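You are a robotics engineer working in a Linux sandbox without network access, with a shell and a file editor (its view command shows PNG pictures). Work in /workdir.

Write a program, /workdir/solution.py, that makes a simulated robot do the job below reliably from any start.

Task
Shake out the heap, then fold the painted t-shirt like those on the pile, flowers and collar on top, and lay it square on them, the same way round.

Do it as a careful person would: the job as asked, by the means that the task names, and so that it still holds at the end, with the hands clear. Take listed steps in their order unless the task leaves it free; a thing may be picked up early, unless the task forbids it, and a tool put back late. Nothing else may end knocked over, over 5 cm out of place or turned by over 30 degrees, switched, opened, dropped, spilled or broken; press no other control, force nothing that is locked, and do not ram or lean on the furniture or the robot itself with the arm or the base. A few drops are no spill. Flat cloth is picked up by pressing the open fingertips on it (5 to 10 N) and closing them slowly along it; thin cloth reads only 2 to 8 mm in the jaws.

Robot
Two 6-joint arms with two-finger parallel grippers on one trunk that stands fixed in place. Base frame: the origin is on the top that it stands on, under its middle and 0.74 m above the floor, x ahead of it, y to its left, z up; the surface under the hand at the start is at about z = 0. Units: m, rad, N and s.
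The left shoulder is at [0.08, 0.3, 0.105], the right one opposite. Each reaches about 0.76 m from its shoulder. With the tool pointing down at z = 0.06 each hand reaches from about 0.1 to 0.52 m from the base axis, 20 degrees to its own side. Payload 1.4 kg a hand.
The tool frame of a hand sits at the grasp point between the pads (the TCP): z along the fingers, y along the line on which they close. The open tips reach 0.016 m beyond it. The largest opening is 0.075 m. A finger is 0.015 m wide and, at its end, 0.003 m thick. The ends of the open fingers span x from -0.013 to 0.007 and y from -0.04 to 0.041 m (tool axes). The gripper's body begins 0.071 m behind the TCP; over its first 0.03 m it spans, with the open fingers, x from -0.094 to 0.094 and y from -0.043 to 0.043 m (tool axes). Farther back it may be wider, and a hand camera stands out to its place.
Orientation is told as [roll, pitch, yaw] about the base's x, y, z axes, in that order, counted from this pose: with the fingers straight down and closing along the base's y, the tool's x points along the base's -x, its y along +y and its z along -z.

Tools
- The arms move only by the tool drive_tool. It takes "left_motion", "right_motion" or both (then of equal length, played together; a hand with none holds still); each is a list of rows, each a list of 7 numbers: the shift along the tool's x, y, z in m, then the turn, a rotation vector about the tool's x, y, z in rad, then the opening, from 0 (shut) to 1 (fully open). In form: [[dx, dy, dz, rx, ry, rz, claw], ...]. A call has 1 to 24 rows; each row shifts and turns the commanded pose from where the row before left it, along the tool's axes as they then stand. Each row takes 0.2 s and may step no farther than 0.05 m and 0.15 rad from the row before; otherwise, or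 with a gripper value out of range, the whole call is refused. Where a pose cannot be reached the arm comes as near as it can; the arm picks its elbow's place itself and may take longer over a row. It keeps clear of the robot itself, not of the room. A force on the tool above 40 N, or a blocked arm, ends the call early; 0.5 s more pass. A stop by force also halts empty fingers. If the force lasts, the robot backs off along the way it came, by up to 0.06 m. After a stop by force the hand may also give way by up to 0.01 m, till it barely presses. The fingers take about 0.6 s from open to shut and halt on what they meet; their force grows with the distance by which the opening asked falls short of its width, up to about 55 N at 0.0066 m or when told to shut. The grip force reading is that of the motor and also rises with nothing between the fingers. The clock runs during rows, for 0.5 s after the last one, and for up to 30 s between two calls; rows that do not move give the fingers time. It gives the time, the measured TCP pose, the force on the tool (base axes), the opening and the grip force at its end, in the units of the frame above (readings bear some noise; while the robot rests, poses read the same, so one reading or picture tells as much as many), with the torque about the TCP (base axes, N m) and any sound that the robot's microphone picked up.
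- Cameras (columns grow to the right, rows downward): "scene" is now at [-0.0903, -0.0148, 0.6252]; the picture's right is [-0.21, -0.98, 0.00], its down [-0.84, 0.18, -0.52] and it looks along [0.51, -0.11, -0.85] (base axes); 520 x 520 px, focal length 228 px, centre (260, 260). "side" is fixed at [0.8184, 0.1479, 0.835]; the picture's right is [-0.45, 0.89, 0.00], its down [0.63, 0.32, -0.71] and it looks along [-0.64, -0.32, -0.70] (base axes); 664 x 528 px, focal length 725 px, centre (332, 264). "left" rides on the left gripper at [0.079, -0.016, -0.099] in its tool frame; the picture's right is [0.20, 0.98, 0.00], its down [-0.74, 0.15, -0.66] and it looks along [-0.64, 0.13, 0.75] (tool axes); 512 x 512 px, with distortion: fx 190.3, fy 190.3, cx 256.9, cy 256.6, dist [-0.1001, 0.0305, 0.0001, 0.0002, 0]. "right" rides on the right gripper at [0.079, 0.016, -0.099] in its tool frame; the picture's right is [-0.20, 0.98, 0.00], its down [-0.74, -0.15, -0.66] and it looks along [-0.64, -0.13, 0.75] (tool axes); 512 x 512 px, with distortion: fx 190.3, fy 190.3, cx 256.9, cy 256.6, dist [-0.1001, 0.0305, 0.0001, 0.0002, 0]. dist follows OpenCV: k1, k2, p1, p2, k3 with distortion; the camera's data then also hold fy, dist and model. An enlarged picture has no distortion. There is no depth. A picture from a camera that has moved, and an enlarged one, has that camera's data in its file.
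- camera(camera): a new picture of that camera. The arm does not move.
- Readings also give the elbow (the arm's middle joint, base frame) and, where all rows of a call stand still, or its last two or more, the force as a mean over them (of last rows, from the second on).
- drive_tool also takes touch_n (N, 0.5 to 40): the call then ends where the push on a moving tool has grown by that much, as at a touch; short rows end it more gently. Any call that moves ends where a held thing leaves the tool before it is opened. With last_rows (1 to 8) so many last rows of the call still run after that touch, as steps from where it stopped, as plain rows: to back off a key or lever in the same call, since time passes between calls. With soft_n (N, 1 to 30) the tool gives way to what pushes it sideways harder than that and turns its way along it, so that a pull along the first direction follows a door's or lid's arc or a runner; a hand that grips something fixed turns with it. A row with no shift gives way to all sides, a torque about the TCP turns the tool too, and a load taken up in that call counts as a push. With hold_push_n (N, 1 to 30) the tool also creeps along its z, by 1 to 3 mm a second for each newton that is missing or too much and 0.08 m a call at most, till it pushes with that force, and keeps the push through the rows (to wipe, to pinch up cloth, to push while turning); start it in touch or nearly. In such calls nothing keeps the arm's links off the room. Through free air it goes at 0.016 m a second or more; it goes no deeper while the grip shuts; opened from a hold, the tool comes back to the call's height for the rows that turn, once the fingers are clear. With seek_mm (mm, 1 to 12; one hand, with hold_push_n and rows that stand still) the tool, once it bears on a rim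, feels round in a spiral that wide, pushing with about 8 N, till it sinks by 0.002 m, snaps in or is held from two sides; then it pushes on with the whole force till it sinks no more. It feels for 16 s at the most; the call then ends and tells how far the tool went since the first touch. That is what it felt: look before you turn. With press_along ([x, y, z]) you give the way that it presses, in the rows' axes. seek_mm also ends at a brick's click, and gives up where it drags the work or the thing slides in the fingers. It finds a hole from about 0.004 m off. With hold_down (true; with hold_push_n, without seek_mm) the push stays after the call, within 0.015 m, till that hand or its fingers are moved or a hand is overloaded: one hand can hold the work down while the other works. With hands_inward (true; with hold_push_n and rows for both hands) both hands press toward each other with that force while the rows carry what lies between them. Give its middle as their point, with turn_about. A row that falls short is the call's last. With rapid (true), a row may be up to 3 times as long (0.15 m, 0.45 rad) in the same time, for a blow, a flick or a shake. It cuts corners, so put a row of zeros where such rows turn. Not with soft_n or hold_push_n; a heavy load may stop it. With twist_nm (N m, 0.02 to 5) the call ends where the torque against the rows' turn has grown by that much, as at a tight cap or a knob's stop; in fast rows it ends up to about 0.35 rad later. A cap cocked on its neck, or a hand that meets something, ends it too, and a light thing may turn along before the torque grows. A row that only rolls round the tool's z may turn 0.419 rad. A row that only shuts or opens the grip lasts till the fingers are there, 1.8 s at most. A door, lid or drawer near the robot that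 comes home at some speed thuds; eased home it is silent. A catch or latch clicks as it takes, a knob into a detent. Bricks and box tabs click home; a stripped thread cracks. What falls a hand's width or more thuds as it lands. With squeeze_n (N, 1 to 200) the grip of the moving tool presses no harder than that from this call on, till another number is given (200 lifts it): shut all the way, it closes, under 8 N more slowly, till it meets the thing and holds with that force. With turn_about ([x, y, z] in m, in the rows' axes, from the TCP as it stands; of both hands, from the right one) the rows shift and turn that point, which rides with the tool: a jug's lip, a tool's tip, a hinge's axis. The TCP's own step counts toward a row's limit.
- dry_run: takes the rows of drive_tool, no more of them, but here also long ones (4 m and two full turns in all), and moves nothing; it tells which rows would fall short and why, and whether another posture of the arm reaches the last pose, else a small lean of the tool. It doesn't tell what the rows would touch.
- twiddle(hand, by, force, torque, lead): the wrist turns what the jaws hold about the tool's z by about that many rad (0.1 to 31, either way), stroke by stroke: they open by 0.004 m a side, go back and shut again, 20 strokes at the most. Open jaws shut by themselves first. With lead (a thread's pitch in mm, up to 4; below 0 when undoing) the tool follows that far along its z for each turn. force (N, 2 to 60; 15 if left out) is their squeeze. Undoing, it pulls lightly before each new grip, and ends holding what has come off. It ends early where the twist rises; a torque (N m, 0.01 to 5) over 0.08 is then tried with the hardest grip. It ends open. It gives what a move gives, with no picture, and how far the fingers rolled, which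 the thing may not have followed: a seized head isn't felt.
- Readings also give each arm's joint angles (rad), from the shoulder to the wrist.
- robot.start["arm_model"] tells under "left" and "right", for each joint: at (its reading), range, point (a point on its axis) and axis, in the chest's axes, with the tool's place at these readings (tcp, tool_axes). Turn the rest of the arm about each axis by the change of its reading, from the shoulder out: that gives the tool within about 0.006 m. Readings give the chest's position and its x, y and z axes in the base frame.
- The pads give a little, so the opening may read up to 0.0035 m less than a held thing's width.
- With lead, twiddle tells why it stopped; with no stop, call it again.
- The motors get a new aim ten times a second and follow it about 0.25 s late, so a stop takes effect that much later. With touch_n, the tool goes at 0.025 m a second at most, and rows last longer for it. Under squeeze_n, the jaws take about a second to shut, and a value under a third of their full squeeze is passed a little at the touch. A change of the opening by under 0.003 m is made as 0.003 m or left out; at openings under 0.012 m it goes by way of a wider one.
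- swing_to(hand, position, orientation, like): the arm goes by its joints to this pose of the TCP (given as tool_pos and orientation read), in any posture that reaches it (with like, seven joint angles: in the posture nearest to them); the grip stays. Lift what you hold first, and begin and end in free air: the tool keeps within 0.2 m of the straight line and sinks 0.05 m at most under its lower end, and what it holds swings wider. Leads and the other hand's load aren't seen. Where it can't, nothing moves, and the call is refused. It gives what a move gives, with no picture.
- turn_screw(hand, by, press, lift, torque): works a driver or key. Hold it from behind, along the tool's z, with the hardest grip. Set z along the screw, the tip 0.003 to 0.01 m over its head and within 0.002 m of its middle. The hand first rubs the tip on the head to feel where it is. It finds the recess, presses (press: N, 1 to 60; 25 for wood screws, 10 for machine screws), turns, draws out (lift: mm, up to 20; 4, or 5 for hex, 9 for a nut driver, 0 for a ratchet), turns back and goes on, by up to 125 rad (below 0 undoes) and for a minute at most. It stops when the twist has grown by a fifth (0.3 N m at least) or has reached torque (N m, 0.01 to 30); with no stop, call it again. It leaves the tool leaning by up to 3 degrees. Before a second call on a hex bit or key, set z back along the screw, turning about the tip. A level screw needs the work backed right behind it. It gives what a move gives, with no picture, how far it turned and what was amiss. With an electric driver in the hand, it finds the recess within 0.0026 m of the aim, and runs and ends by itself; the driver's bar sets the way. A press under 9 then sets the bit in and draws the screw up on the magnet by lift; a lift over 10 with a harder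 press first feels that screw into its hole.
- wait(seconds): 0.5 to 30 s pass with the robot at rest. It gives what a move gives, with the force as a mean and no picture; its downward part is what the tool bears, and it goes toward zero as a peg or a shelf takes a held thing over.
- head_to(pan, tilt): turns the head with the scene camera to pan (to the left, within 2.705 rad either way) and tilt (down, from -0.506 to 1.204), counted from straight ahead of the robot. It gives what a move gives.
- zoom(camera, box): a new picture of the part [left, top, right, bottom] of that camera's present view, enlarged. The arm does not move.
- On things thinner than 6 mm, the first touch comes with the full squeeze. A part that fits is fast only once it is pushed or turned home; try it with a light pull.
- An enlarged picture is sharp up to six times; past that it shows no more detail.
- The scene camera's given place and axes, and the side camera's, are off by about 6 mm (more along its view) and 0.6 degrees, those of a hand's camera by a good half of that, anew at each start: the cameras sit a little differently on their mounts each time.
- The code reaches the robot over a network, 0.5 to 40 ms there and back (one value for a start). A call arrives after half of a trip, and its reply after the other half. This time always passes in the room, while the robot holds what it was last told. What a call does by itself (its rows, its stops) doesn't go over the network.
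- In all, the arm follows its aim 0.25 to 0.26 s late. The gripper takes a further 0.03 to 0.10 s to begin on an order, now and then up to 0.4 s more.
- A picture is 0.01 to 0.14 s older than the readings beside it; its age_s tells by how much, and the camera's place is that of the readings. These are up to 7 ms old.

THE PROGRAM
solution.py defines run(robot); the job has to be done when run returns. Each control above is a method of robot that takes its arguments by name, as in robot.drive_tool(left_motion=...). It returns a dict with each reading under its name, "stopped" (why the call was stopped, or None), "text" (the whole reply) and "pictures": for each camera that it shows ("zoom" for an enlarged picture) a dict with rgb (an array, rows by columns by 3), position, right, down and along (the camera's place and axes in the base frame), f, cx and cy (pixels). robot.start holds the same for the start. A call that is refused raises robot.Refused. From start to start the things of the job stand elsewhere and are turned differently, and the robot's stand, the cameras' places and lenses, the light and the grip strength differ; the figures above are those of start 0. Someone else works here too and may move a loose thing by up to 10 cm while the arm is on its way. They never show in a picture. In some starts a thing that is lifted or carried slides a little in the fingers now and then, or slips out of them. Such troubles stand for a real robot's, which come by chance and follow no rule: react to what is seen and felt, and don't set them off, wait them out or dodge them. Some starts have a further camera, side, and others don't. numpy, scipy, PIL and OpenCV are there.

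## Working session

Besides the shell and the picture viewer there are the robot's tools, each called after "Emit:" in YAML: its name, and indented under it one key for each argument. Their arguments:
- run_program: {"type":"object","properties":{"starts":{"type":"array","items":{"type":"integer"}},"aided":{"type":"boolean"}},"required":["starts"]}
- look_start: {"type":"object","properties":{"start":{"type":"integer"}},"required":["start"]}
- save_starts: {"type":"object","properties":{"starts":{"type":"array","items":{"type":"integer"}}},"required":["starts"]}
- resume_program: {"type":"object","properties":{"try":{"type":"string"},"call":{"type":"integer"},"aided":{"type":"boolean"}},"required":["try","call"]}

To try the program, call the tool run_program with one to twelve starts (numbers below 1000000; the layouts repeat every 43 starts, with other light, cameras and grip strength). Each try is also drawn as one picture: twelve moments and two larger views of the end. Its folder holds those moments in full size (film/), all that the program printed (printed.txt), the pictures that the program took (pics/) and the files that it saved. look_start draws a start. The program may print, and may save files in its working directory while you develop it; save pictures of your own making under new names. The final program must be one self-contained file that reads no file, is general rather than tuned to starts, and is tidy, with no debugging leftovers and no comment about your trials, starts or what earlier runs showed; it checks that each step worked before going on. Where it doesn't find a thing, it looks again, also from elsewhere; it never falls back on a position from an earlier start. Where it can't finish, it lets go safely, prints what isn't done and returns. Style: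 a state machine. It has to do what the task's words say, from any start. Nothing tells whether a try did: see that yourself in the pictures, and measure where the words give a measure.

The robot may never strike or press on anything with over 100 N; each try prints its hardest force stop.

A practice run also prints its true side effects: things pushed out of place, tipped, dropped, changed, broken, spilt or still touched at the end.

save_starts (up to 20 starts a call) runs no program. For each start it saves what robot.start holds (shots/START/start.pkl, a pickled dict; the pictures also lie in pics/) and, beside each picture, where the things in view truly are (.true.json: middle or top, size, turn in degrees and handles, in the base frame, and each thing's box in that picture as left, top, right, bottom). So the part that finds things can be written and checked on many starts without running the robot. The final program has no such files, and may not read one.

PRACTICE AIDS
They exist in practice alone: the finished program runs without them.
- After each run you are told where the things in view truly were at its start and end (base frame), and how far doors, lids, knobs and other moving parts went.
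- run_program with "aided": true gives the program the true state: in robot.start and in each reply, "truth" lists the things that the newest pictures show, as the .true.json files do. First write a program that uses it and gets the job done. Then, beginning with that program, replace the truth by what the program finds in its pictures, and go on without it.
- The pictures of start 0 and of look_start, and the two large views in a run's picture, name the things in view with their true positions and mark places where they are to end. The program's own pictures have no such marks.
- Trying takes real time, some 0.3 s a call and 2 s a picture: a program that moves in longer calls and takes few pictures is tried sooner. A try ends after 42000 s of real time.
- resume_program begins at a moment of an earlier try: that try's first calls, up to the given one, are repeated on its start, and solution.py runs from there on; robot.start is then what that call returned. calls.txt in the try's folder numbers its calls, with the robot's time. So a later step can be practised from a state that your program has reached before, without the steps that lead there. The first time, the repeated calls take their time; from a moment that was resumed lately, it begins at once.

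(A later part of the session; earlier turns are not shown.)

```bash
cd /workdir/dev; cat p4.py
```

```text
# ---------------------------------------------------------- handling cloth

Grip = namedtuple("Grip", "point axes")
Route = namedtuple("Route", "cost side poses heights ends_on_pile")


class Sight:
    """The shirt in one view: its cells, its outline, the part of that which is clear of hidden places, and its tips."""

    def __init__(self, view, mask, hidden):
        self.view, self.grid, self.mask, self.hidden = view, view.grid, mask, hidden
        self.middle = self.grid.xy[mask].mean(0)
        self.rim = self.grid.outline(mask)
        self.edge = self.rim[self.grid.sample(self.grid.depth(hidden), self.rim) < -0.005]
        disc = np.mgrid[-1:1.01:0.2, -1:1.01:0.2].reshape(2, -1).T
        disc = disc[norm(disc) < 1.01] * 0.04
        covered = self.grid.sample(mask, self.rim[:, None] + disc)
        share = ndimage.uniform_filter1d(covered.mean(1), 5, mode="wrap")
        peaks = np.flatnonzero((share == ndimage.minimum_filter1d(share, 25, mode="wrap")) & (share < 0.43))
        self.corners = []
        for i in peaks[np.argsort(share[peaks])]:
            if all(norm(self.rim[i] - corner[0]) > 0.015 for corner in self.corners):
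                self.corners.append((self.rim[i], unit(covered[i] @ disc), share[i]))


class Box:
    """The rectangle round a folded shirt: its frame, whose y points to the collar, its half sizes, and how well the shirt keeps to it."""

    def __init__(self, rim, collar):
        angle, low, high = self.bounds(rim, collar)
        self.frame, self.collar = Site(spun((low + high) / 2, angle), angle), across(heading(angle))
        self.width, self.length = (high - low) / 2
        self.fill = cv2.contourArea(rim.astype(np.float32)) / np.prod(high - low)
        self.bulge = np.abs(self.frame.own(rim)[:, 0]).max() - self.width

    @staticmethod
    def bounds(rim, collar):
        angle = bearing(collar) - np.pi / 2
        for _ in range(3):
            x, y = spun(rim, -angle).T
            levels = np.linspace(*np.percentile(y, [25, 80]), 12)
            middles = [(near.min() + near.max()) / 2 for near in (x[np.abs(y - level) < 0.006] for level in levels)]
            angle -= np.arctan(np.polyfit(levels, middles, 1)[0])
        return angle, *np.percentile(spun(rim, -angle), [4, 96], axis=0)

    def fits(self):
        return 0.165 < 2 * self.width < 0.21 and 0.39 < 2 * self.length < 0.46 and self.fill > 0.85 and self.bulge < 0.02


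class Packet(Box):
    """The rectangle round the shirt once it is folded in half, set by its fold, since the collar's end may lie loose."""

    @staticmethod
    def bounds(rim, collar):
        angle = bearing(collar) - np.pi / 2
        for reach in (0.05, 0.03, 0.02):
            x, y = spun(rim, -angle).T
            left, right = np.percentile(x[y < y.min() + 0.09], [12, 88])
            central = np.abs(x - (left + right) / 2) < 0.06
            fold = central & (y < np.percentile(y[central], 15) + reach)
            turned, angle = angle, angle + np.arctan(np.polyfit(x[fold], y[fold], 1)[0])
        return turned, np.array([left, np.median(y[fold])]), np.array([right, np.percentile(y, 96)])

    def fits(self):
        return 0.16 < 2 * self.width < 0.215 and 0.19 < 2 * self.length < 0.275 and self.fill > 0.75 and self.bulge < 0.035


class Site:
    """A place and direction on the table at which a move, told in its own frame, is made."""

    def __init__(self, origin, angle):
        self.origin, self.angle = origin, np.asarray(angle)

    def __call__(self, points):
        points = np.asarray(points, float)
        if self.angle.ndim:
            points = points[..., None, :]
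        return at(self.origin + spun(points[..., :2], self.angle), points[..., 2])

    def own(self, points):
        return spun(points[..., :2] - self.origin, -self.angle)

    def ways(self, ways):
        return {hand: self(way) for hand, way in ways.items()}


class Haul:
    """Ways for both hands to draw the folded shirt by its fold over the table and up onto the pile.

    A pose is the shirt's middle and its angle; side tells which side of it the left hand holds.
    """
    CORNERS = np.array([(x, y, 0) for x in (-0.09, 0.09) for y in (-0.115, 0.0, 0.105)])
    # The way up: the distance left to go, the fingertips' height, the share left of a sideways offset, overshot to draw
    # the tail in line, and the height that is added to let a tail that lags far to one side swing under the hands.
    CLIMB = np.array([(0.28, 0.1, 1, 0.07), (0.2, 0.115, 0.25, 0.065), (0.12, 0.135, -0.2, 0.035), (0.034, 0.125, -0.15, 0.005),
                      (0.011, 0.093, 0, 0), (0.0, 0.065, 0, 0)])
    STOPS = np.mgrid[0.15:0.66:0.035, -0.5:0.4:0.035, -np.pi:3.1:np.pi / 12].reshape(3, -1).T
    REGRIP = 4.0

    def __init__(self, bench):
        self.bench, pile = bench, bench.pile
        offsets = np.linspace(-0.16, 0.16, 17)
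        middles = Site(pile.middle, pile.angle)(np.stack(np.broadcast_arrays(offsets * self.CLIMB[:, 2:3], self.CLIMB[:, :1], 0), -1))
        climbs = at(middles[..., :2], pile.angle)
        strains = np.minimum(*[self.strain(climbs[0], side) for side in (1, -1)])
        self.climb = climbs[:, (strains + 0.5 * self.cramped(climbs[0]) + 30 * np.abs(offsets)).argmin()]

    @staticmethod
    def lag(poses):
        """How far to the side the shirt's tail ends if it follows the poses like a trailer."""
        frames = Site(poses[:, :2], poses[:, 2])
        heads, tail = frames([0, -0.1, 0]), frames([0, 0.03, 0])[0]
        for head in np.vstack(np.linspace(heads[:-1], heads[1:], 8, axis=1)):
            tail = head + (tail - head) / max(norm(tail - head) / 0.13, 1)
        return abs((tail - head)[:2] @ heading(poses[-1, 2]))

    @staticmethod
    def unwound(poses, side):
        """The poses with the angles that they are reached at without crossing the arms."""
        return at(poses, side * np.pi / 2 + wrap(poses[..., 2] - side * np.pi / 2))

    @staticmethod
    def tips(hand, points):
        """Where fingertips must be to hold cloth at points: far out they point outward, and there their reach ends."""
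        outward = points[..., :2] - BASE[hand]
        short = np.interp(norm(outward), [0.5, 0.72, 0.791, 0.991], [0.0, 0.014, 0.014, 0.214])
        return points - at(outward * (short / norm(outward))[..., None], 0)

    def strain(self, poses, side, z=0.04):
        """How hard it is for the arms to hold the shirt in poses."""
        site = Site(poses[:, :2], poses[:, 2])
        points = {hand: site([0.07 * side * SIDE[hand], -0.1, z]) for hand in HANDS}
        line = self.unwound(poses, side)[:, 2] - side * np.pi / 2
        crossed = sum((SIDE[hand] * (bearing(point[:, :2] - BASE[hand]) - line) - 1.35).clip(0) for hand, point in points.items())
        return 8 * crossed ** 2 + sum(self.bench.reach.cost(hand, self.tips(hand, point)) for hand, point in points.items())

    def cramped(self, poses):
        return self.bench.unfit(Site(poses[:, :2], poses[:, 2])(self.CORNERS)).sum(0)

    def costs(self, starts, ends, side):
        """How bad it is to go straight between poses; the shirt follows best forward, less well sideways and not backward."""
        poses = np.linspace(*np.broadcast_arrays(self.unwound(starts, side), self.unwound(ends, side)), 6)
        steps = np.diff(poses, axis=0)
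        aside, back = np.moveaxis(spun(steps[..., :2], -poses[1:, :, 2] + steps[..., 2] / 2), -1, 0)
        sliding = 2 * np.abs(aside - 0.06 * steps[..., 2]) + 0.5 * np.abs(back) + 30 * back.clip(0) + 0.6 * np.abs(steps[..., 2])
        later = poses[1:].reshape(-1, 3)
        return sliding.sum(0) + 0.5 * (self.strain(later, side) + self.cramped(later)).reshape(5, -1).max(0)

    def onward(self, poses, side):
        """How bad it is to go straight from poses to the pile and up on it."""
        return self.costs(poses, self.climb[0], side) + 0.5 * self.strain(self.climb[2:], side, 0.12).max()

    def trouble(self, poses):
        return np.minimum(self.onward(poses, 1), self.onward(poses, -1)).clip(None, 2 * self.REGRIP)

    def routes(self, pose, pinching):
        """Routes from a pose, the best first, given each side's cost to pinch."""
        firsts = {side: 0.4 * pinching[side] + self.costs(pose, self.STOPS, side) for side in (1, -1)}
        seconds = {side: self.onward(self.STOPS, side) for side in (1, -1)}
        regrip = {side: self.REGRIP + self.strain(self.STOPS, side, 0.0) for side in (1, -1)}
        options = [(side, side == then, firsts[side] + seconds[then] + (side != then) * regrip[then]) for side in (1, -1) for then in (1, -1)]
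        for _ in range(9):
            side, onto, costs = min(options, key=lambda option: option[2].min())
            stop, cost = self.STOPS[costs.argmin()], costs.min()
            costs += 2 * (norm((self.STOPS - stop) * [1, 1, 0.15]) < 0.08) + 0.7
            marks = self.unwound(np.array([pose, stop, self.climb[0]][:2 + onto]), side)
            poses = np.vstack([np.linspace(here, there, 2 + int(norm((there - here) * [1, 1, 0.2]) / 0.11))[1:] for here, there in zip(marks, marks[1:])])
            heights = np.full(len(poses), 0.025)
            if onto:
                poses = np.vstack([poses, self.unwound(self.climb, side)[1:]])
                climb = self.CLIMB[:, 1] + self.CLIMB[:, 3] * np.interp(self.lag(np.vstack([pose, poses])), [0.025, 0.04], [0, 1])
                heights = np.r_[np.linspace(climb[0], self.CLIMB[0, 1], len(heights))[::-1], climb[1:]]
            yield Route(cost, side, np.vstack([marks[0], poses]), np.r_[0.025, heights], onto)


class Bench:
    """The robot at its table: what it sees, and the moves that it makes with cloth."""
    PRESS, JAW = 7.0, 0.04
    # The way of a fold: its share and height as parts of the whole shift, then a share of the last stroke and a rise.
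    ARCH = np.array([(0, 0, 0, 0), (0.1, 0.16, 0, 0), (0.3, 0.33, 0, 0), (0.5, 0.32, 0, 0), (0.7, 0.18, 0, 0), (0.87, 0.06, 0, 0),
                     (1, 0, 0, 0), (1, 0, 0.6, 0.002), (1, 0, 1, 0.05)])

    def __init__(self, robot):
        self.eye = Eye(robot)
        self.room, self.grid = self.eye.room, self.eye.GRID
        self.arms = Arms(robot, self.eye)
        self.reach = Reach(self.room)
        self.pile = self.gauge = None
        self.holding, self.botched = set(), []

    def look(self):
        """Find the shirt on the table; its outline cannot be told where it lies against the pile or hangs over the edge."""
        view = self.eye.view()
        self.pile.follow(view)
        inside, pile = self.room.inside(self.grid.xy), self.pile.mask(self.grid)
        parts = blobs(morph(view.cloth & (inside > -0.15) & ~pile, cv2.MORPH_OPEN, 2), 1500)
        if not parts:
            raise Setback("the shirt is not to be seen")
        overlap = self.grid.fill(hull(self.grid.outline(parts[0]))) & pile & view.cloth
        return Sight(view, blobs(parts[0] | overlap, 1)[0], pile | (np.abs(inside + 0.04) < 0.04))

    def grips(self, *choices, slack=1.1):
        """Poses to pinch in and their cost, the best first; a choice gives each hand a point and a way of closing."""
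        found = []
        for spots in choices:
            options = {hand: (self.arms.aim(hand)[0][None], self.arms.aim(hand)[1][None], np.zeros(1), np.ones(1)) for hand in HANDS}
            for hand, (point, closing) in spots.items():
                axes, costs = self.arms.pinch_options(hand, point, closing, slack)
                costs += 100 * (self.room.inside(point) < 0.02) + 100 * (self.pile.distance(point) < 0.025 and point[2] < self.pile.HEIGHT)
                costs += sum(1.5 * ((axes * old[hand].axes).sum((1, 2)) > 2.7) for old in self.botched if hand in old and norm(old[hand].point - point) < 0.03)
                options[hand] = np.array([point, point + 0.04 * UP]), axes, costs, axes[:, :2, 1] @ closing > 0
            left, right = options["left"], options["right"]
            gaps = apart((left[0][:, None, None], left[1][:, None]), (right[0][:, None, None], right[1])).min(0)
            costs = left[2][:, None] + right[2] + 1200 * (0.026 - gaps).clip(0) + 12 * (0.05 - gaps).clip(0)
            flips = 2 * left[3][:, None] + right[3]
            for flip in np.unique(flips):
                best = np.unravel_index(np.where(flips == flip, costs, np.inf).argmin(), costs.shape)
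                found.append(({hand: Grip(spots[hand][0], options[hand][1][i]) for hand, i in zip(HANDS, best) if hand in spots}, costs[best]))
        return sorted(found, key=lambda each: each[1])

    @staticmethod
    def either_way(*spots):
        return [dict(zip(HANDS, order)) for order in (spots, spots[::-1])]

    def best_course(self, choices, course):
        """Of the ways to pinch, the one that best allows the course to follow: the cost, the grips and the course's goals."""
        plans = []
        for grips, cost in choices:
            if cost < min(choices[0][1] + 5, 14):
                goals, more = self.arms.attitudes(*course(grips))
                lifted = leg(**{hand: (grip.point + 0.025 * UP, grip.axes, None) for hand, grip in grips.items()})
                fault = self.arms.plan([lifted, *through(goals)], 1)[2]
                plans += [(cost + 0.25 * more + 300 * fault, grips, goals)] * int(fault < 0.014)
        if not plans:
            raise Setback("the hands have no room for the next move")
        return min(plans, key=lambda plan: plan[0])

    def rough_costs(self, spots, slack):
        """Roughly what it costs to pinch with both hands, for many pairs of points and ways of closing."""
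        (left, costs), (right, more) = (self.arms.pinch_options(hand, *spots[hand], slack, True) for hand in HANDS)
        gaps = apart((spots["left"][0][:, None, None], left[:, :, None]), (spots["right"][0][:, None, None], right[:, None]))
        return (costs[:, :, None] + more[:, None] + 600 * (0.03 - gaps).clip(0)).min((1, 2))

    def pinch(self, grips, least=0.001):
        """Press the open fingertips on the cloth, close them slowly along it, lift a little and check how much they hold."""
        arms = self.arms
        self.botched.append(grips)
        arms.travel(**{hand: (point + 0.055 * UP, axes, self.JAW) for hand, (point, axes) in grips.items()})
        aims = {hand: (point + at(point - arms.pose(hand)[0], 0), axes) for hand, (point, axes) in grips.items()}

        def above(height):
            return {hand: (point + height * UP, axes, None) for hand, (point, axes) in aims.items()}

        def pressed(share, jaw=None):
            return {hand: (*arms.pressing(hand, *aim, share * self.PRESS), jaw) for hand, aim in aims.items()}

        self.holding |= set(grips)
        arms.press(leg(0.02, **above(0.006)), leg(rows=3, **pressed(0.9)))
        try:
            arms.press(leg(rows=7, **pressed(1.15, 0.0)), leg(rows=2, **pressed(1.0)))
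        except Setback:
            arms.press(leg(rows=3, **pressed(1.0, 0.0)))
        arms.press(leg(0.02, **above(0.025)))
        self.check_hold(least)
        self.botched.clear()

    def check_hold(self, least=0.001):
        if any(self.arms.width(hand) < least for hand in self.holding):
            raise Setback("a hand holds too little cloth")

    def release(self, *hands, rise=0.06):
        """Let go, and draw the fingers back and up."""
        def each(back, slant=0, jaw=None):
            aims = {hand: self.arms.aim(hand) for hand in hands}
            return {hand: (point + 0.003 * UP + back * unit(0.6 * UP - slant * axes[:, 2]), None, jaw) for hand, (point, axes) in aims.items()}

        self.arms.move_best([leg(rows=4, **each(0, jaw=0.03)), leg(0.03, **each(share * rise, slant))]
                            for share, slant in ((1, 1), (1, 0), (0.5, 1), (0.5, 0), (0, 0)))
        self.holding -= set(hands)

    def unfit(self, xy):
        """How bad a place on the table is for cloth to lie."""
        xy = xy[..., :2]
        feet = np.minimum(np.minimum(norm(xy - BASE["left"]), norm(xy - BASE["right"])), norm(xy)) - 0.06
        walls = self.room.from_walls(xy)
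        room = np.array([self.pile.distance(xy) - 0.01, feet, self.room.inside(xy), walls - 0.03, xy[..., 0] - 0.04])
        return (30 * (-room).clip(0) + 2 * (0.04 - room).clip(0, 0.04)).sum(0)

    def sites(self, ways, cloth, angles, later, trouble):
        """Sites at which the hands can follow their ways, the cloth finds room and later points are in reach."""
        x, y, angle = (a.ravel() for a in np.meshgrid(np.arange(0.12, 0.56, 0.015), np.arange(-0.33, 0.34, 0.015), angles))
        origin, costs = np.c_[x, y], 0.5 * np.hypot(x - 0.3, y)

        def reaching(site, points):
            return sum(np.min([self.reach.cost(hand, site(each)) for hand in HANDS if key != OTHER[hand]], 0).max(0)
                       for key, each in points.items())

        def cramped(site):
            spots = [site(point) for each in later.values() for point in each]
            return sum(150 * (0.04 - np.minimum(self.pile.distance(spot), self.room.inside(spot) + 0.01)).clip(0) for spot in spots)

        def crowded(site):
            points = {hand: site(ways[hand]) if hand in ways else self.arms.aim(hand)[0] for hand in HANDS}
            return 50 * crowding(*[(point, self.holding_axes(hand, point)) for hand, point in points.items()]).max(0)

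        for term, keep in ((lambda site: reaching(site, {hand: way[[0, -1]] for hand, way in ways.items()}), 12000),
                           (lambda site: reaching(site, ways) + 2.5 * reaching(site, later) + cramped(site) + self.unfit(site(cloth)).sum(0), 1200),
                           (trouble, 400), (crowded, 400)):
            for part in np.array_split(np.arange(len(costs)), 24):
                costs[part] += term(Site(origin[part], angle[part]))
            best = np.argsort(costs)[:keep]
            origin, angle, costs = origin[best], angle[best], costs[best]
        penalties = np.zeros(len(costs))
        for _ in range(10):
            best = (costs + penalties).argmin()
            yield Site(origin[best], angle[best]), costs[best]
            penalties += 0.5 * (norm(origin - origin[best]) + 0.2 * np.abs(angle - angle[best]) < 0.035)
            penalties[best] = np.inf

    def site(self, ways, cloth, angles, later, trouble=lambda site: 0):
        """The best of the sites whose ways the arms can really take, and its cost."""
        tried = []
        for site, cost in self.sites(ways, np.array(cloth), np.radians(angles), later, trouble):
            extra = np.interp(self.arms.plan(self.along(site.ways(ways)), 1)[2], [0, 0.005, 0.105], [0, 1, 200])
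            tried.append((site, cost + extra))
            if extra < 0.3:
                break
        return min(tried, key=lambda each: each[1])

    @staticmethod
    def holding_axes(hand, point):
        """Axes for hanging cloth, the fingers pointing the more outward the higher and farther they are."""
        tilt = np.minimum(2.4 * point[..., 2] + 3 * (norm(point[..., :2] - BASE[hand]) - 0.48).clip(0), 1.3)
        return tool_axes(hand, point, tilt[..., None] * [1, 0, 0])

    def along(self, ways, step=0.06):
        """Legs that take held cloth through each hand's points."""
        return [leg(step, **{hand: (point, self.holding_axes(hand, point), None) for hand, point in zip(ways, points)})
                for points in zip(*ways.values())]

    def hoist(self, ways):
        """Lift held cloth to the first points of the ways, straight or else by going up them backward."""
        heres = {hand: self.arms.aim(hand)[0] for hand in ways}
        last = len(next(iter(ways.values()))) - 1
        routes = []
        for join in dict.fromkeys((last // 2, 1, 0, last)):
            for rise in (0.12, 0.04):
                first = {hand: (at(here + 0.15 * (ways[hand][join] - here), here[2] + rise), None, None) for hand, here in heres.items()}
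                routes.append([leg(0.07, **first), *self.along({hand: way[join::-1] for hand, way in ways.items()}, 0.07)])
        self.arms.move_best(routes)
        self.check_hold()

    def shake(self, way, times):
        """Jerk the hanging cloth to and fro along a way."""
        aims = {hand: self.arms.aim(hand) for hand in self.holding}
        back, rest = ({hand: (*each, None) for hand, each in goals.items()} for goals in (aims, dict.fromkeys(aims, (None, None))))
        jerks = [{hand: (point + size * unit(way - drop * UP), axes, None) for hand, (point, axes) in aims.items()}
                 for size, drop in ((0.1, 0.2), (0.07, 0.5), (0.05, 1.0))]
        self.arms.move_best(through([jerk, back, rest], 0.14) * times for jerk in jerks)
        self.check_hold()

    def onto(self, poses, ways):
        """The ways, with a start put before them on which the hands swing round from their poses and rise where there is room."""
        left, right = (np.array([poses[hand][0], ways[hand][0]]) for hand in HANDS)
        angles = wrap(bearing(left - right) - np.pi / 2) + np.pi / 2
        shares, options = np.array([0.0, 0.25, 0.6]), []
        angle, span = (np.interp(shares, [0, 1], ends) for ends in (angles, norm(left - right)))
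        for power, early, out in np.mgrid[0.8:2.1:0.6, 0:0.31:0.3, 0:0.11:0.05].reshape(3, -1).T:
            middle = (left + right)[0] / 2 + np.outer(shares + early * (shares > 0), np.diff(left + right, axis=0) / 2) + np.outer(shares > 0, [out, 0, 0])
            start = {hand: at(middle[:, :2] + SIDE[hand] * span[:, None] / 2 * heading(angle), np.interp(shares ** power, [0, 1], ends[:, 2]))
                     for hand, ends in zip(HANDS, (left, right))}
            options.append((sum(self.reach.cost(hand, start[hand][1:] + nudge).sum() for hand in HANDS for nudge in ([0, 0, 0], [-0.03, 0, 0.02]))
                            + 0.1 * power + 0.2 * early + out, start))
        start = min(options, key=lambda option: option[0])[1]
        return {hand: np.vstack([start[hand], ways[hand]]) for hand in HANDS}

    def slung(self, poses, holds, ways):
        """The course from poses onto two ways and along them, with the cloth between the hands untwisted.

        A hold is the axes in which a hand has pinched, with the direction in which the cloth runs from there to the other hand.
        """
        ways = self.onto(poses, ways)
        edges = ways["left"] - ways["right"]
        edges /= norm(edges)[:, None]
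        wishes = {}
        for hand, (axes, run) in holds.items():
            fingers = Rotation.from_rotvec(-np.minimum(2.4 * ways[hand][:, 2:], 1.2) * edges).apply(-UP)
            held, hung = (np.stack([edge, down, np.cross(edge, down)], -1) for edge, down in ((at(run, 0), -UP), (-SIDE[hand] * edges, fingers)))
            wishes[hand] = np.concatenate([poses[hand][1][None], (hung @ held.T @ axes)[1:]])
        return ways, wishes

    @staticmethod
    def widened(goals, by):
        """The goals with the hands farther apart."""
        return [{hand: (point + by / 2 * unit(point - each[OTHER[hand]][0]), *rest) for hand, (point, *rest) in each.items()} for each in goals]

    def tauten(self, goal, most, step):
        """Draw the hands apart from a goal till the cloth between them is taut; gives how much farther than the goal's that is."""
        span, extra = norm(goal["left"][0] - goal["right"][0]), 0.0
        while True:
            self.arms.move(*through(self.widened([goal], extra), 0.05))
            self.check_hold()
            held_back = span + extra - norm(self.arms.pose("left")[0] - self.arms.pose("right")[0])
            if held_back > 0.014 or span + extra >= most:
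                return extra - 2 * max(held_back - 0.018, 0)
            extra = min(extra + step, most - span + 1e-6)

    @staticmethod
    def anchor(grip, way):
        """The point by which a grip holds the cloth that lies a certain way from it, once the fingers have gathered the rest."""
        return grip.point + at(way * (0.02 * abs(grip.axes[:2, 1] @ way) + 0.007 * abs(across(grip.axes[:2, 1]) @ way)), 0)

    def fold(self, choices, target, stroke, twist=0.0):
        """Pinch the cloth, carry the held points over and down to their targets, twisted outward, and stroke them open in letting go."""
        shares, heights, strokes, rises = self.ARCH.T[..., None]
        onward = unit(sum(target(grip.point) - grip.point for grip in choices[0][0].values())[:2])
        leaning = Rotation.from_rotvec(0.8 * shares * at(across(onward), 0)).as_matrix()

        def course(grips):
            shifts = {hand: target(self.anchor(grip, onward)) - grip.point for hand, grip in grips.items()}
            twists = {hand: twist * np.sign((grips[OTHER[hand]].point - grip.point)[:2] @ across(onward)) for hand, grip in grips.items()}
            ways = {hand: grips[hand].point + shares * shift + stroke * strokes * at(onward, 0) + (0.02 + heights * norm(shift) + rises) * UP
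                    for hand, shift in shifts.items()}
            return ({hand: self.pile.over(way) for hand, way in ways.items()},
                    {hand: leaning @ turn(2, twists[hand] * shares[:, 0]) @ grip.axes for hand, grip in grips.items()})

        _, grips, goals = self.best_course(choices, course)
        self.pinch(grips)
        self.arms.move(*through(goals[:-3]))
        self.arms.move_true(*through(goals[-3:-2]))
        self.check_hold()
        self.arms.move_true(leg(rows=3, **{hand: (point, axes, 0.03) for hand, (point, axes, _) in goals[-3].items()}), *through(goals[-2:], 0.02))
        self.holding = set()

    def put_down(self):
        """Lower whatever the hands hold toward the middle of the table and let it go."""
        arms = self.arms
        heres = {hand: arms.aim(hand)[0] for hand in self.holding}
        try:
            if any(here[2] > 0.12 and arms.width(hand) > 0.001 for hand, here in heres.items()):
                spots = {hand: np.array([0.28, 0.12 * SIDE[hand] * (len(heres) - 1), 0.1]) for hand in heres}
                arms.move_best([self.along({hand: [at(here + share * (spots[hand] - here), 0.1), spots[hand]]
                                            for hand, here in heres.items()}) for share in (0.9, 0.5, 0.0)])
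        finally:
            if heres:
                self.release(*heres, rise=0.04)
```

```bash
cd /workdir/runs; for d in $(ls -d 08* 09*); do echo "$d $(stat -c '%y' $d/calls.txt | cut -c6-16) calls $(wc -l < $d/calls.txt) first $(ls -tr $d/*.jpg $d/pics/* 2>/dev/null| head -1 | xargs stat -c '%y' | cut -c6-16) land $(grep -c LANDING $d/log.txt 2>/dev/null)"; done
```

```text
080_start17 01-01 00:00 calls 220 first 01-02 07:06 land 0
081_start1 01-01 00:00 calls 247 first 01-02 07:43 land 0
082_start5 01-01 00:00 calls 197 first 01-02 08:12 land 0
083_start8 01-01 00:00 calls 149 first 01-02 21:18 land 0
084_start13 01-01 00:00 calls 166 first 01-02 21:44 land 0
085_start17 01-01 00:00 calls 219 first 01-02 22:26 land 0
086_start1 01-01 00:00 calls 247 first 01-02 23:03 land 0
087_start5 01-01 00:00 calls 197 first 01-02 23:50 land 0
088_start11 01-01 00:00 calls 211 first 01-03 00:39 land 0
088_start16 01-01 00:00 calls 206 first 01-03 00:39 land 0
088_start18 01-01 00:00 calls 211 first 01-03 00:39 land 0
088_start2 01-01 00:00 calls 207 first 01-03 00:39 land 0
088_start23 01-01 00:00 calls 229 first 01-03 00:39 land 0
088_start9 01-01 00:00 calls 219 first 01-03 00:39 land 0
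089_start0 01-01 00:00 calls 255 first 01-03 01:56 land 0
089_start10 01-01 00:00 calls 155 first 01-03 01:56 land 0
089_start11 01-01 00:00 calls 235 first 01-03 01:56 land 0
089_start12 01-01 00:00 calls 243 first 01-03 01:56 land 0
089_start14 01-01 00:00 calls 234 first 01-03 01:56 land 0
089_start18 01-01 00:00 calls 247 first 01-03 01:56 land 0
089_start19 01-01 00:00 calls 239 first 01-03 01:56 land 0
089_start2 01-01 00:00 calls 134 first 01-03 01:56 land 0
089_start21 01-01 00:00 calls 277 first 01-03 01:56 land 0
089_start23 01-01 00:00 calls 238 first 01-03 01:56 land 0
089_start3 01-01 00:00 calls 234 first 01-03 01:56 land 0
089_start4 01-01 00:00 calls 230 first 01-03 01:56 land 0
090_start0 01-01 00:00 calls 6 first  land 0
090_start10 01-01 00:00 calls 6 first  land 0
090_start11 01-01 00:00 calls 6 first  land 0
090_start13 01-01 00:00 calls 6 first  land 0
090_start15 01-01 00:00 calls 6 first  land 0
090_start16 01-01 00:00 calls 6 first  land 0
090_start2 01-01 00:00 calls 6 first  land 0
090_start20 01-01 00:00 calls 6 first  land 0
090_start23 01-01 00:00 calls 6 first  land 0
090_start32 01-01 00:00 calls 6 first  land 0
090_start7 01-01 00:00 calls 6 first  land 0
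090_start9 01-01 00:00 calls 6 first  land 0
091_start1 01-01 00:00 calls 176 first 01-01 00:00 land 0
091_start13 01-01 00:00 calls 174 first 01-01 00:00 land 0
091_start16 01-01 00:00 calls 261 first 01-01 00:00 land 0
091_start17 01-01 00:00 calls 171 first 01-01 00:00 land 0
091_start20 01-01 00:00 calls 170 first 01-01 00:00 land 0
091_start22 01-01 00:00 calls 145 first 01-01 00:00 land 0
091_start24 01-01 00:00 calls 155 first 01-01 00:00 land 0
091_start5 01-01 00:00 calls 156 first 01-01 00:00 land 0
091_start6 01-01 00:00 calls 145 first 01-01 00:00 land 0
091_start7 01-01 00:00 calls 173 first 01-01 00:00 land 0
091_start8 01-01 00:00 calls 162 first 01-01 00:00 land 0
091_start9 01-01 00:00 calls 193 first 01-01 00:00 land 0
092_start1 01-01 00:00 calls 176 first 01-01 00:00 land 2
093_start9 01-01 00:00 calls 150 first 01-01 00:00 land 2
094_start1 01-01 00:00 calls 203 first 01-01 00:00 land 2
095_start1 01-01 00:00 calls 203 first 01-01 00:00 land 2
096_start9 01-01 00:00 calls 178 first 01-01 00:00 land 2
097_start17 01-01 00:00 calls 222 first 01-01 00:00 land 2
097_start19 01-01 00:00 calls 230 first 01-01 00:00 land 0
097_start2 01-01 00:00 calls 202 first 01-01 00:00 land 2
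097_start24 01-01 00:00 calls 196 first 01-01 00:00 land 2
097_start29 01-01 00:00 calls 247 first 01-01 00:00 land 2
097_start4 01-01 00:00 calls 185 first 01-01 00:00 land 2
097_start8 01-01 00:00 calls 172 first 01-01 00:00 land 2
098_start0 01-01 00:00 calls 197 first 01-01 00:00 land 2
098_start1 01-01 00:00 calls 220 first 01-01 00:00 land 0
098_start11 01-01 00:00 calls 127 first 01-01 00:00 land 0
098_start16 01-01 00:00 calls 228 first 01-01 00:00 land 0
098_start18 01-01 00:00 calls 177 first 01-01 00:00 land 2
098_start3 01-01 00:00 calls 196 first 01-01 00:00 land 0
098_start32 01-01 00:00 calls 218 first 01-01 00:00 land 2
098_start7 01-01 00:00 calls 209 first 01-01 00:00 land 0
099_start33 01-01 00:00 calls 476 first 01-01 00:00 land 
099_start34 01-01 00:00 calls 619 first 01-01 00:00 land 
099_start35 01-01 00:00 calls 277 first 01-01 00:00 land 
099_start36 01-01 00:00 calls 349 first 01-01 00:00 land 
099_start37 01-01 00:00 calls 761 first 01-01 00:00 land 
099_start38 01-01 00:00 calls 483 first 01-01 00:00 land 
099_start39 01-01 00:00 calls 364 first 01-01 00:00 land 
099_start40 01-01 00:00 calls 322 first 01-01 00:00 land 
099_start41 01-01 00:00 calls 261 first 01-01 00:00 land 
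099_start42 01-01 00:00 calls 386 first 01-01 00:00 land stat: missing operand
Try 'stat --help' for more information.
stat: missing operand
Try 'stat --help' for more information.
stat: missing operand
Try 'stat --help' for more information.
stat: missing operand
Try 'stat --help' for more information.
stat: missing operand
Try 'stat --help' for more information.
stat: missing operand
Try 'stat --help' for more information.
stat: missing operand
Try 'stat --help' for more information.
stat: missing operand
Try 'stat --help' for more information.
stat: missing operand
Try 'stat --help' for more information.
stat: missing operand
Try 'stat --help' for more information.
stat: missing operand
Try 'stat --help' for more information.
stat: missing operand
Try 'stat --help' for more information.
```

```bash
cd /workdir/dev; cat p3.py
```

```text
# ------------------------------------------------------------------ motion

def leg(step=0.048, rows=1, curved=False, **goals):
    """A stretch of way, straight or curved round the arm's foot.

    Each hand's goal is (point, axes, jaw), with None for no change.
    """
    return step, rows, curved, goals


def through(goals, step=0.035):
    return [leg(step, **each) for each in goals]


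class Arms:
    """Both arms, commanded by where their fingertips are to be."""

    def __init__(self, robot, eye):
        self.robot, self.room = robot, eye.room
        self.reply = robot.start
        self.error = {hand: np.zeros(9) for hand in HANDS}
        self.sent = {hand: self.reading(hand) for hand in HANDS}
        self.wish = {hand: self.sent[hand][1] for hand in HANDS}
        self.jaw = {hand: OPENING for hand in HANDS}
        self.rests, self.balks = {}, 0
        self.dice = np.random.default_rng(0)

    def find_rest(self, hand, eye, cloth):
        """A pose in which the arm hides the least of the table, and none of these points, from the scene camera."""
        swing, radius, z = np.mgrid[-1.3:0.65:0.1, 0.22:0.58:0.04, 0.1:0.17:0.06].reshape(3, -1)
        points = at(BASE[hand] + radius[:, None] * heading(-SIDE[hand] * swing), z)
        axes = tool_axes(hand, points, np.outer(2 * z + 3 * (radius - 0.38).clip(0), [1, 0, 0]))
        balls = forward(hand, inverse(hand, points, axes))[2]
        table = at(np.mgrid[0.1:0.72:0.04, -0.4:0.45:0.04].reshape(2, -1).T, 0)
        table = table[self.room.inside(table) > 0]
        hidden = [(eye.uncovered(table, each, BALLS) < 0.02).mean() + 2 * (eye.uncovered(cloth, each, BALLS) < 0.04).mean() for each in balls]
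        costs = (hidden + 10 * self.room.fault(hand, points, axes) + 2 * (0.035 - self.room.clearance(balls)).clip(0)
                 + 0.03 * norm(points - self.sent[hand][0]))
        self.rests[hand] = points[costs.argmin()], axes[costs.argmin()]

    def reading(self, hand):
        roll, pitch, yaw = self.reply[hand + "_orientation"]
        axes = turn(2, yaw) @ turn(1, pitch) @ turn(0, roll) @ DOWN
        return np.array(self.reply[hand + "_tool_pos"]) + axes @ TIP, axes

    @staticmethod
    def corrected(hand, pose, error):
        """The true pose behind a reading, given offsets of the joints and a shift."""
        tip, axes, _ = forward(hand, inverse(hand, *pose) + error[:6])
        return tip + error[6:], axes

    def uncorrected(self, hand, point, axes):
        error = self.error[hand]
        return forward(hand, inverse(hand, point - error[6:], axes) - error[:6])[:2]

    def pose(self, hand):
        return self.corrected(hand, self.reading(hand), self.error[hand])

    def aim(self, hand):
        return self.corrected(hand, self.sent[hand], self.error[hand])

    def balls(self, hand):
        return forward(hand, inverse(hand, *self.pose(hand)))[2]

    def width(self, hand):
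        return self.reply[hand + "_grip_width"]

    def trace(self, legs):
        """Each hand's way in small steps of point, attitude and jaw; its last wish for axes; where the legs end."""
        ways = {}
        for hand in HANDS:
            point, axes = self.aim(hand)
            ways[hand] = [np.r_[point, attitude(hand, point, axes), self.jaw[hand]]]
        wishes, marks = dict(self.wish), [0]
        for _, _, curved, goals in legs:
            ends = {hand: way[-1].copy() for hand, way in ways.items()}
            for hand, (point, wish, jaw) in goals.items():
                end = ends[hand]
                end[:3], end[6] = end[:3] if point is None else point, end[6] if jaw is None else jaw
                if point is not None or wish is not None:
                    wishes[hand] = wishes[hand] if wish is None else wish
                    angles = attitude(hand, end[:3], wishes[hand])
                    if wish is None:
                        angles[2] = end[5] + wrap(angles[2] - end[5])
                    end[3:6] = self.room.lean(hand, end[:3], angles)[0]
            count = 1 + int(max(max(norm((ends[hand] - way[-1])[:3]) / 0.02, norm((ends[hand] - way[-1])[3:6]) / 0.12)
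                                for hand, way in ways.items()))
            for hand, way in ways.items():
                steps = np.linspace(way[-1], ends[hand], count + 1)
                if curved:
                    outward = steps[[0, -1], :2] - BASE[hand]
                    swing, radius = np.linspace(*np.c_[bearing(outward), norm(outward)], count + 1).T
                    steps[:, :2] = BASE[hand] + radius[:, None] * heading(swing)
                way.extend(steps[1:])
            marks.append(marks[-1] + count)
        return {hand: np.array(way) for hand, way in ways.items()}, wishes, marks

    def plan(self, legs, unchecked=0):
        """The poses of each moving hand row by row, the last wishes for axes, and the worst fault on the way."""
        ways, wishes, marks = self.trace(legs)
        moving = [hand for hand in HANDS if any(hand in each[-1] for each in legs)]
        for hand in moving:
            ways[hand][:, 3:6] = self.room.lean_along(hand, ways[hand][:, :3], ways[hand][:, 3:6])
        poses = {hand: (way[:, :3], tool_axes(hand, way[:, :3], way[:, 3:6])) for hand, way in ways.items()}
        faults = [self.room.fault(hand, *poses[hand]) for hand in moving] + [crowding(poses["left"], poses["right"])]
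        shifts = np.max([norm(np.diff(points, axis=0)) for points, _ in poses.values()], 0)
        turns = np.max([Rotation.from_matrix(axes[:-1].swapaxes(1, 2) @ axes[1:]).magnitude() for _, axes in poses.values()], 0)
        grace = (1.3 - np.r_[0, np.cumsum(shifts)] / 0.2).clip(0, 1)
        fault = max((each - each[0] * grace)[marks[unchecked]:].max() for each in faults)
        stations, careful = [], 0.6 * ndimage.minimum_filter1d(apart(poses["left"], poses["right"]), 7)[1:].clip(0.04)
        for (step, count, _, _), first, last in zip(legs, marks, marks[1:]):
            steps = np.minimum(step, careful + 2 * (careful - 0.04).clip(0))
            times = np.maximum(np.maximum(shifts / steps, turns / np.where(steps > 0.05, 0.3, 0.14))[first:last], 1e-6)
            times = np.r_[0, np.cumsum(times)]
            count = max(count, int(np.ceil(times[-1] - 0.03)))
            stations += list(np.interp(np.linspace(0, times[-1], count + 1)[1:], times, np.arange(first, last + 1)))
        rows = {hand: np.array([np.interp(stations, np.arange(len(column)), column) for column in ways[hand].T]).T for hand in moving}
        return ({hand: [(row[:3], tool_axes(hand, row[:3], row[3:6]), row[6]) for row in rows[hand]] for hand in moving},
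                wishes, fault)

    def rows(self, ways, most_shift, most_turn):
        """Relative rows for drive_tool; a step that is too long is cut up."""
        rows = {hand: [] for hand in ways}
        last = {hand: (self.sent[hand][0] - self.sent[hand][1] @ TIP, self.sent[hand][1]) for hand in ways}
        for poses in zip(*ways.values()):
            goals = {hand: (point - axes @ TIP, axes, jaw) for hand, (point, axes, jaw) in zip(ways, poses)}
            parts = int(max(max(norm(goals[hand][0] - last[hand][0]) / most_shift,
                                norm(rotvec(last[hand][1], goals[hand][1])) / most_turn) for hand in ways)) + 1
            for hand, (point, axes, jaw) in goals.items():
                shift, spin = (point - last[hand][0]) / parts, rotvec(last[hand][1], axes) / parts
                frame = last[hand][1]
                for _ in range(parts):
                    rows[hand].append([float(v) for v in (*(frame.T @ shift), *spin, np.clip(jaw / OPENING, 0, 1))])
                    frame = frame @ Rotation.from_rotvec(spin).as_matrix()
                last[hand] = point, axes
        return rows

    def move(self, *legs):
        self.move_best([legs])

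    def press(self, *legs):
        """Play legs whose goals lie beyond what the hands touch."""
        self.play(*self.plan(legs)[:2], False)

    def move_best(self, routes):
        legs, ways, wishes = self.choose(routes)
        self.play(ways, wishes, any(each[0] > 0.05 for each in legs))

    def choose(self, routes):
        """The first clear one of the routes, else the best if it is nearly clear, with its plan."""
        plans = []
        for legs in routes:
            plans.append((legs, *self.plan(legs)))
            if plans[-1][3] < 0.004:
                break
        *best, fault = min(plans, key=lambda plan: plan[3])
        if fault > 0.014:
            raise Setback("the arms have no clear way")
        return best

    def move_true(self, *legs):
        """Play legs with the hands' lag made up for, if there is room for that."""
        self.move_best([self.made_up(legs), legs])

    def play(self, ways, wishes, rapid):
        ways = {hand: [(*self.uncorrected(hand, point, axes), jaw) for point, axes, jaw in way]
                for hand, way in ways.items()}
        rows = self.rows(ways, *((0.149, 0.449) if rapid else (0.0499, 0.149)))
        self.wish = wishes
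        options = {"rapid": True} if rapid else {}
        for first in range(0, max(map(len, rows.values())), 24):
            part = {hand + "_motion": rows[hand][first:first + 24] for hand in rows}
            self.reply = self.robot.drive_tool(**part, **options)
            stopped = self.reply["stopped"]
            trouble = stopped or ("hand out of reach" in self.reply["text"] and "a hand fell short")
            if trouble:
                for hand in ways:
                    self.jaw[hand] = part[hand + "_motion"][-1][6] * OPENING
                    self.settle(hand, not stopped)
                raise Setback(trouble)
        for hand, way in ways.items():
            self.sent[hand], self.jaw[hand] = way[-1][:2], way[-1][2]

    def settle(self, hand, anew):
        """Take the measured pose for the commanded one, as it is after a stop or else once it is sent anew."""
        self.sent[hand] = self.reading(hand)
        if anew:
            with suppress(self.robot.Refused):
                self.reply = self.robot.swing_to(hand=hand, position=self.reply[hand + "_tool_pos"], like=self.reply[hand + "_joint angles"],
                                                 orientation=self.reply[hand + "_orientation"])

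    @staticmethod
    def pressing(hand, point, axes, force):
        """The pose to send a hand to, so that its soft joints press straight down at a point with a force."""
        q = inverse(hand, point, axes)
        levers = (forward(hand, q[..., None, :] + 0.01 * np.eye(6))[0] - forward(hand, q[..., None, :])[0])[..., 2] / 0.01
        tip, axes, _ = forward(hand, q - force * levers / STIFFNESS)
        return tip - 0.004 * UP, axes

    def pinch_options(self, hand, point, closing, slack, rough=False):
        """The best axes for level fingertips that close near a direction, and their costs."""
        yaw, tilt = np.radians(np.mgrid[-180:180:20, -39:40:13] if rough else np.mgrid[-180:180:10, -48:49:6]).reshape(2, -1)
        point, closing = point[..., None, :], closing[..., None, :]
        axes = turn(2, bearing(closing) - np.pi / 2 + yaw) @ turn(1, tilt) @ DOWN
        faults = self.room.fault(hand, point, axes) * (1 + rough)
        if not rough:
            faults += self.room.fault(hand, *self.pressing(hand, point, axes, 8.0)) + self.room.fault(hand, point + 0.055 * UP, axes)
        roll = attitude(hand, point, axes)[..., 2]
        costs = 1000 * faults + (np.sin(yaw) / slack) ** 4 + 2 * tilt ** 2 + 12 * tilt ** 4 + 0.1 * roll ** 2 + 100 * (np.abs(roll) > 1.85)
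        best = np.argsort(costs)[..., :12 if rough else 90]
        return np.take_along_axis(axes, best[..., None, None], -3), np.take_along_axis(costs, best, -1)

    def attitudes(self, ways, wishes):
        """Goals that take both hands on from their first poses, turned as nearly as room allows to the wished axes; their cost."""
        grid = np.mgrid[-0.6:1.81:0.15, -0.9:0.91:0.3, -1.8:1.81:0.45].reshape(3, -1).T
        stages = []
        for i in range(len(ways["left"])):
            options, edge = [], unit(ways["left"][i] - ways["right"][i])
            for hand in HANDS:
                point, wish = ways[hand][i], wishes[hand][i]
                angles = np.vstack([attitude(hand, point, wish), grid])
                axes = tool_axes(hand, point, angles)
                balls = forward(hand, inverse(hand, point, axes))[2]
                costs = 300 * self.room.fault(hand, point, axes) + 2 * (1 - axes @ (edge @ wish) @ edge) + 0.7 * (1 - axes[:, :, 2] @ wish[:, 2])
                best = np.argsort(costs)[:150] if stages else [0]
                options.append((angles[best], costs[best], balls[best, 4:]))
            angles, costs, balls = zip(*options)
            gaps = cdist(balls[0].reshape(-1, 3), balls[1].reshape(-1, 3)).reshape(balls[0].shape[:2] * 2) - BERTHS[4:, None, None] - BERTHS[4:]
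            total = costs[0][:, None] + costs[1] + 400 * (0.03 - gaps.min((1, 3))).clip(0)
            changes = [cdist(now, before, "sqeuclidean") for now, before in zip(angles, stages[-1][0] if stages else angles)]
            if stages:
                total += (((stages[-1][1] + changes[0][..., None]).min(1))[:, None] + changes[1]).min(2)
            stages.append((angles, total, changes))
        chosen, ahead = [], 0
        for angles, total, changes in reversed(stages):
            picks = np.unravel_index((total + ahead).argmin(), total.shape)
            ahead = changes[0][picks[0]][:, None] + changes[1][picks[1]]
            chosen.insert(0, [each[pick] for each, pick in zip(angles, picks)])
        return self.polished(ways, wishes, np.array(chosen))

    def polished(self, ways, wishes, rough):
        """Goals with rough attitudes bettered, so that the arms keep clear between the marks too; their cost."""
        marks = np.arange(len(rough))
        blend = (1 - np.abs(np.arange(0.25, marks[-1] + 0.1, 0.25)[:, None] - marks)).clip(0)
        edges = ways["left"] - ways["right"]
        edges = (edges / norm(edges)[:, None])[..., None]

        def misfits(free):
            angles = np.concatenate([np.broadcast_to(rough[:1], (len(free), 1, 2, 3)), free.reshape(len(free), -1, 2, 3)], 1)
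            parts, poses = [np.diff(angles, axis=1), 10 * (np.abs(angles[..., 1:]) - [1.25, 1.88]).clip(0)], []
            for i, hand in enumerate(HANDS):
                points = blend @ ways[hand]
                poses.append((points, tool_axes(hand, points, blend @ angles[:, :, i])))
                astray = tool_axes(hand, ways[hand], angles[:, :, i]) - wishes[hand]
                parts += [150 * self.room.fault(hand, *poses[-1]), astray @ wishes[hand].swapaxes(1, 2) @ edges, 0.6 * astray[..., 2]]
            parts.append(200 * (0.03 - apart(*poses)).clip(0))
            return np.hstack([part.reshape(len(free), -1) for part in parts])

        def slopes(free):
            values = misfits(free + 0.01 * np.eye(len(free) + 1, len(free), -1))
            return (values[1:] - values[0]).T / 0.01

        fit = least_squares(lambda free: misfits(free[None])[0], rough[1:].ravel() + 0.003, slopes, max_nfev=25, ftol=1e-3)
        return [{hand: (ways[hand][i], tool_axes(hand, ways[hand][i], angles), None) for hand, angles in zip(HANDS, pair)}
                for i, pair in enumerate(fit.x.reshape(-1, 2, 3), 1)], 2 * fit.cost

    def made_up(self, legs):
        """The legs with their goals shifted by as much as the hands now trail together, and as each sags."""
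        lags = {hand: np.clip(self.aim(hand)[0] - self.pose(hand)[0], -0.02, [0.02, 0.02, 0.03]) for hand in legs[0][-1]}
        trailing = np.mean(list(lags.values()), 0)
        return [(*pace, {hand: (point + at(trailing, lags[hand][2]), *rest) for hand, (point, *rest) in goals.items()}) for *pace, goals in legs]

    def detour(self, goals):
        """Legs by which the hands get round each other and the room, if growing random trees from both ends finds any."""
        poses = [{hand: self.aim(hand) for hand in HANDS}, {hand: goals.get(hand, self.aim(hand))[:2] for hand in HANDS}]
        ends = np.array([[np.r_[point, self.room.lean(hand, point, attitude(hand, point, axes))[0]]
                          for hand, (point, axes) in each.items()] for each in poses])
        scale, moving = np.array([1.0, 1.0, 1.0, 0.2, 0.2, 0.12]), np.array([[hand in goals] for hand in HANDS])

        def faults(states):
            pair = [(each[:, :3], tool_axes(hand, each[:, :3], each[:, 3:])) for hand, each in zip(HANDS, states.swapaxes(0, 1))]
            floor = (ends[:, None, :, 2] + 0.4 * (norm(states[..., :2] - ends[:, None, :, :2]) - 0.03).clip(0)).min(0).clip(None, 0.07)
            return sum(map(self.room.fault, HANDS, *zip(*pair))) + crowding(*pair) + (floor - states[..., 2]).clip(0).sum(-1)

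        def advance(here, there):
            states = np.linspace(here, there, 2 + int(norm((there - here) * scale).max() / 0.015))
            grace = (1.3 - norm((states - ends[:, None]) * scale).max(-1) / 0.15).clip(0, 1)
            good = np.argmax(np.r_[faults(states) > 0.002 + end_faults @ grace, True])
            return states[good - 1 if good == len(states) else max(good - 2, 0)]

        def grow(tree, target):
            path = min(tree, key=lambda path: np.square((path[-1] - target) * scale).sum())
            tree.append([*path, advance(path[-1], target)])
            return tree[-1][-1]

        end_faults, trees, dice = faults(ends), [[[end]] for end in ends], self.dice
        for count in range(500):
            target = ends[0] + dice.uniform(-0.3, 1.3, (2, 1)).clip(0, 1) * (ends[1] - ends[0])
            target += moving * dice.uniform(0, 0.14, (2, 1)) * dice.normal(size=(2, 6)) / scale
            reached = grow(trees[count % 2], target)
            if np.allclose(grow(trees[1 - count % 2], reached), reached):
                path = trees[0][-1] + trees[1][-1][-2::-1]
                while len(path) > 1:
                    path = next((path[i:] for i in range(len(path) - 1, 1, -1) if np.allclose(advance(path[0], path[i]), path[i])), path[1:])
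                    yield leg(0.06, **{hand: (state[:3], tool_axes(hand, state[:3], state[3:]), goals[hand][2])
                                       for hand, state in zip(HANDS, path[0]) if hand in goals})
                return

    def travel(self, **goals):
        """Go through free air to goals, from above where there is room; a way that the robot has balked at is tried last."""
        ends = [point for hand in goals for point in (goals[hand][0], self.aim(hand)[0])]
        height = 0.12 if self.room.pile and self.room.pile.distance(ends).min() < 0.02 else 0.09
        lifts = {hand: (at(self.aim(hand)[0], height), None, None) for hand in goals if self.aim(hand)[0][2] < height - 0.02}
        overs = {hand: (at(point, max(height, point[2])), *rest) for hand, (point, *rest) in goals.items()}
        downs = {hand: goal for hand, goal in goals.items() if goal[0][2] < height}

        def route(turns):
            if not turns:
                return list(self.detour(goals))
            swings = [leg(0.08, curved=True, **{hand: overs[hand] for hand in hands if hand in overs}) for hands in turns]
            return [each for each in (leg(0.07, **lifts), *swings, leg(0.03, **downs)) if each[-1]]

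        orders = [[HANDS], [HANDS[:1], HANDS[1:]], [HANDS[1:], HANDS[:1]]][:2 * len(goals) - 1] + [None] * 2
        first, self.balks = self.balks % len(orders), self.balks + 1
        self.move_best(filter(None, map(route, orders[first:] + orders[:first])))
        self.balks = 0

    def park(self, *hands):
        """Take hands out of the scene camera's view of the table; where no way is found, the robot is left to find one."""
        goals = {hand: (*self.rests[hand], None) for hand in hands or HANDS if norm(self.aim(hand)[0] - self.rests[hand][0]) > 0.04}
        for hand in goals if self.balks >= 3 else ():
            with suppress(self.robot.Refused):
                self.reply = self.robot.swing_to(hand=hand, position=(goals[hand][0] + 0.04 * UP).tolist(),
                                                 orientation=Rotation.from_matrix(goals[hand][1] @ DOWN).as_euler("xyz").tolist())
                self.sent[hand] = self.reading(hand)
        if goals:
            self.travel(**goals)


def calibrate(arms, eye):
    """Show the fingertips over free spots of the table, touch them, and fit the arms' and the camera's errors."""
    grid, room = eye.GRID, eye.room
    sights, touches = [], []
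    for hand in HANDS:
        options = []
        for xy in np.mgrid[0.16:0.6:0.035, -0.3:0.31:0.035].reshape(2, -1).T:
            point = at(xy, 0.04)
            angles, fault = room.lean(hand, point, np.zeros(3))
            if fault > 0 or abs(angles[0]) > 0.5 or room.inside(xy) < 0.05:
                continue
            axes = tool_axes(hand, point, angles + np.outer([-0.9, -0.45, 0, 0.45, 0.9], UP))
            poses = {hand: (point, axes), OTHER[hand]: arms.aim(OTHER[hand])}
            faults = room.fault(hand, point, axes) + room.fault(hand, at(xy, 0), axes) + crowding(poses["left"], poses["right"])
            margins = [min(eye.uncovered(point, balls[:-2], BALLS[:-2] + 0.012), eye.uncovered(point, arms.balls(OTHER[hand]), BALLS))
                       for balls in forward(hand, inverse(hand, point, axes))[2]] - 100 * faults
            if margins.max() > 0.02:
                options.append((point, axes[margins.argmax()]))
        tried, wanted = [], len(sights) + 6
        while len(sights) < wanted and len(tried) < 9:
            free = -grid.depth(eye.view().cloth)
            options = [(point, axes) for point, axes in options if grid.sample(free, point) > 0.05]
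            if not options:
                break
            apart = [min([norm(point - t) for t in tried], default=-norm(point - [0.3, 0, 0])) for point, _ in options]
            point, axes = options.pop(int(np.argmax(apart)))
            tried.append(point)
            try:
                arms.travel(**{hand: (point, axes, 0.0)})
                pose = arms.reading(hand)
                picture = eye.close_up([pose[0] + 0.07 * at(heading(k * np.pi / 2), 0) for k in range(4)])
                pixel = find_fingertip(picture, pose[0], pose[1][:, 2])
                if pixel is not None:
                    sights.append((hand, pose, picture, pixel))
                arms.press(leg(0.008, **{hand: (*arms.pressing(hand, at(point, -0.004), axes, 4.0), None)}))
                touches.append((hand, arms.reading(hand)))
            except Setback:
                continue
        arms.park(hand)
    fit_errors(arms, eye, sights, touches)


def fit_errors(arms, eye, sights, touches):
    spread = np.array([0.01] * 3 + [0.006] * 3 + ([0.015, 0.015, 0.02, 0.04, 0.04, 0.03] + [0.003] * 3) * 2)

    def misfit(x):
        errors = dict(zip(HANDS, x[6:].reshape(2, 9)))
        gaps = [Arms.corrected(hand, pose, errors[hand])[0][2] for hand, pose in touches]
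        for hand, pose, picture, pixel in sights:
            point, _ = Arms.corrected(hand, pose, errors[hand])
            gaps += list((project(picture, point, x[:6]) - pixel) * norm(point - picture["position"]) / picture["f"])
        return np.array(gaps) / 0.002

    def soft(x):
        gaps = misfit(x * spread)
        return np.r_[gaps / (1 + (gaps / 2.5) ** 2) ** 0.35, x]

    x = least_squares(soft, np.zeros(24), max_nfev=12).x * spread
    eye.error = x[:6]
    arms.error = dict(zip(HANDS, x[6:].reshape(2, 9)))
```

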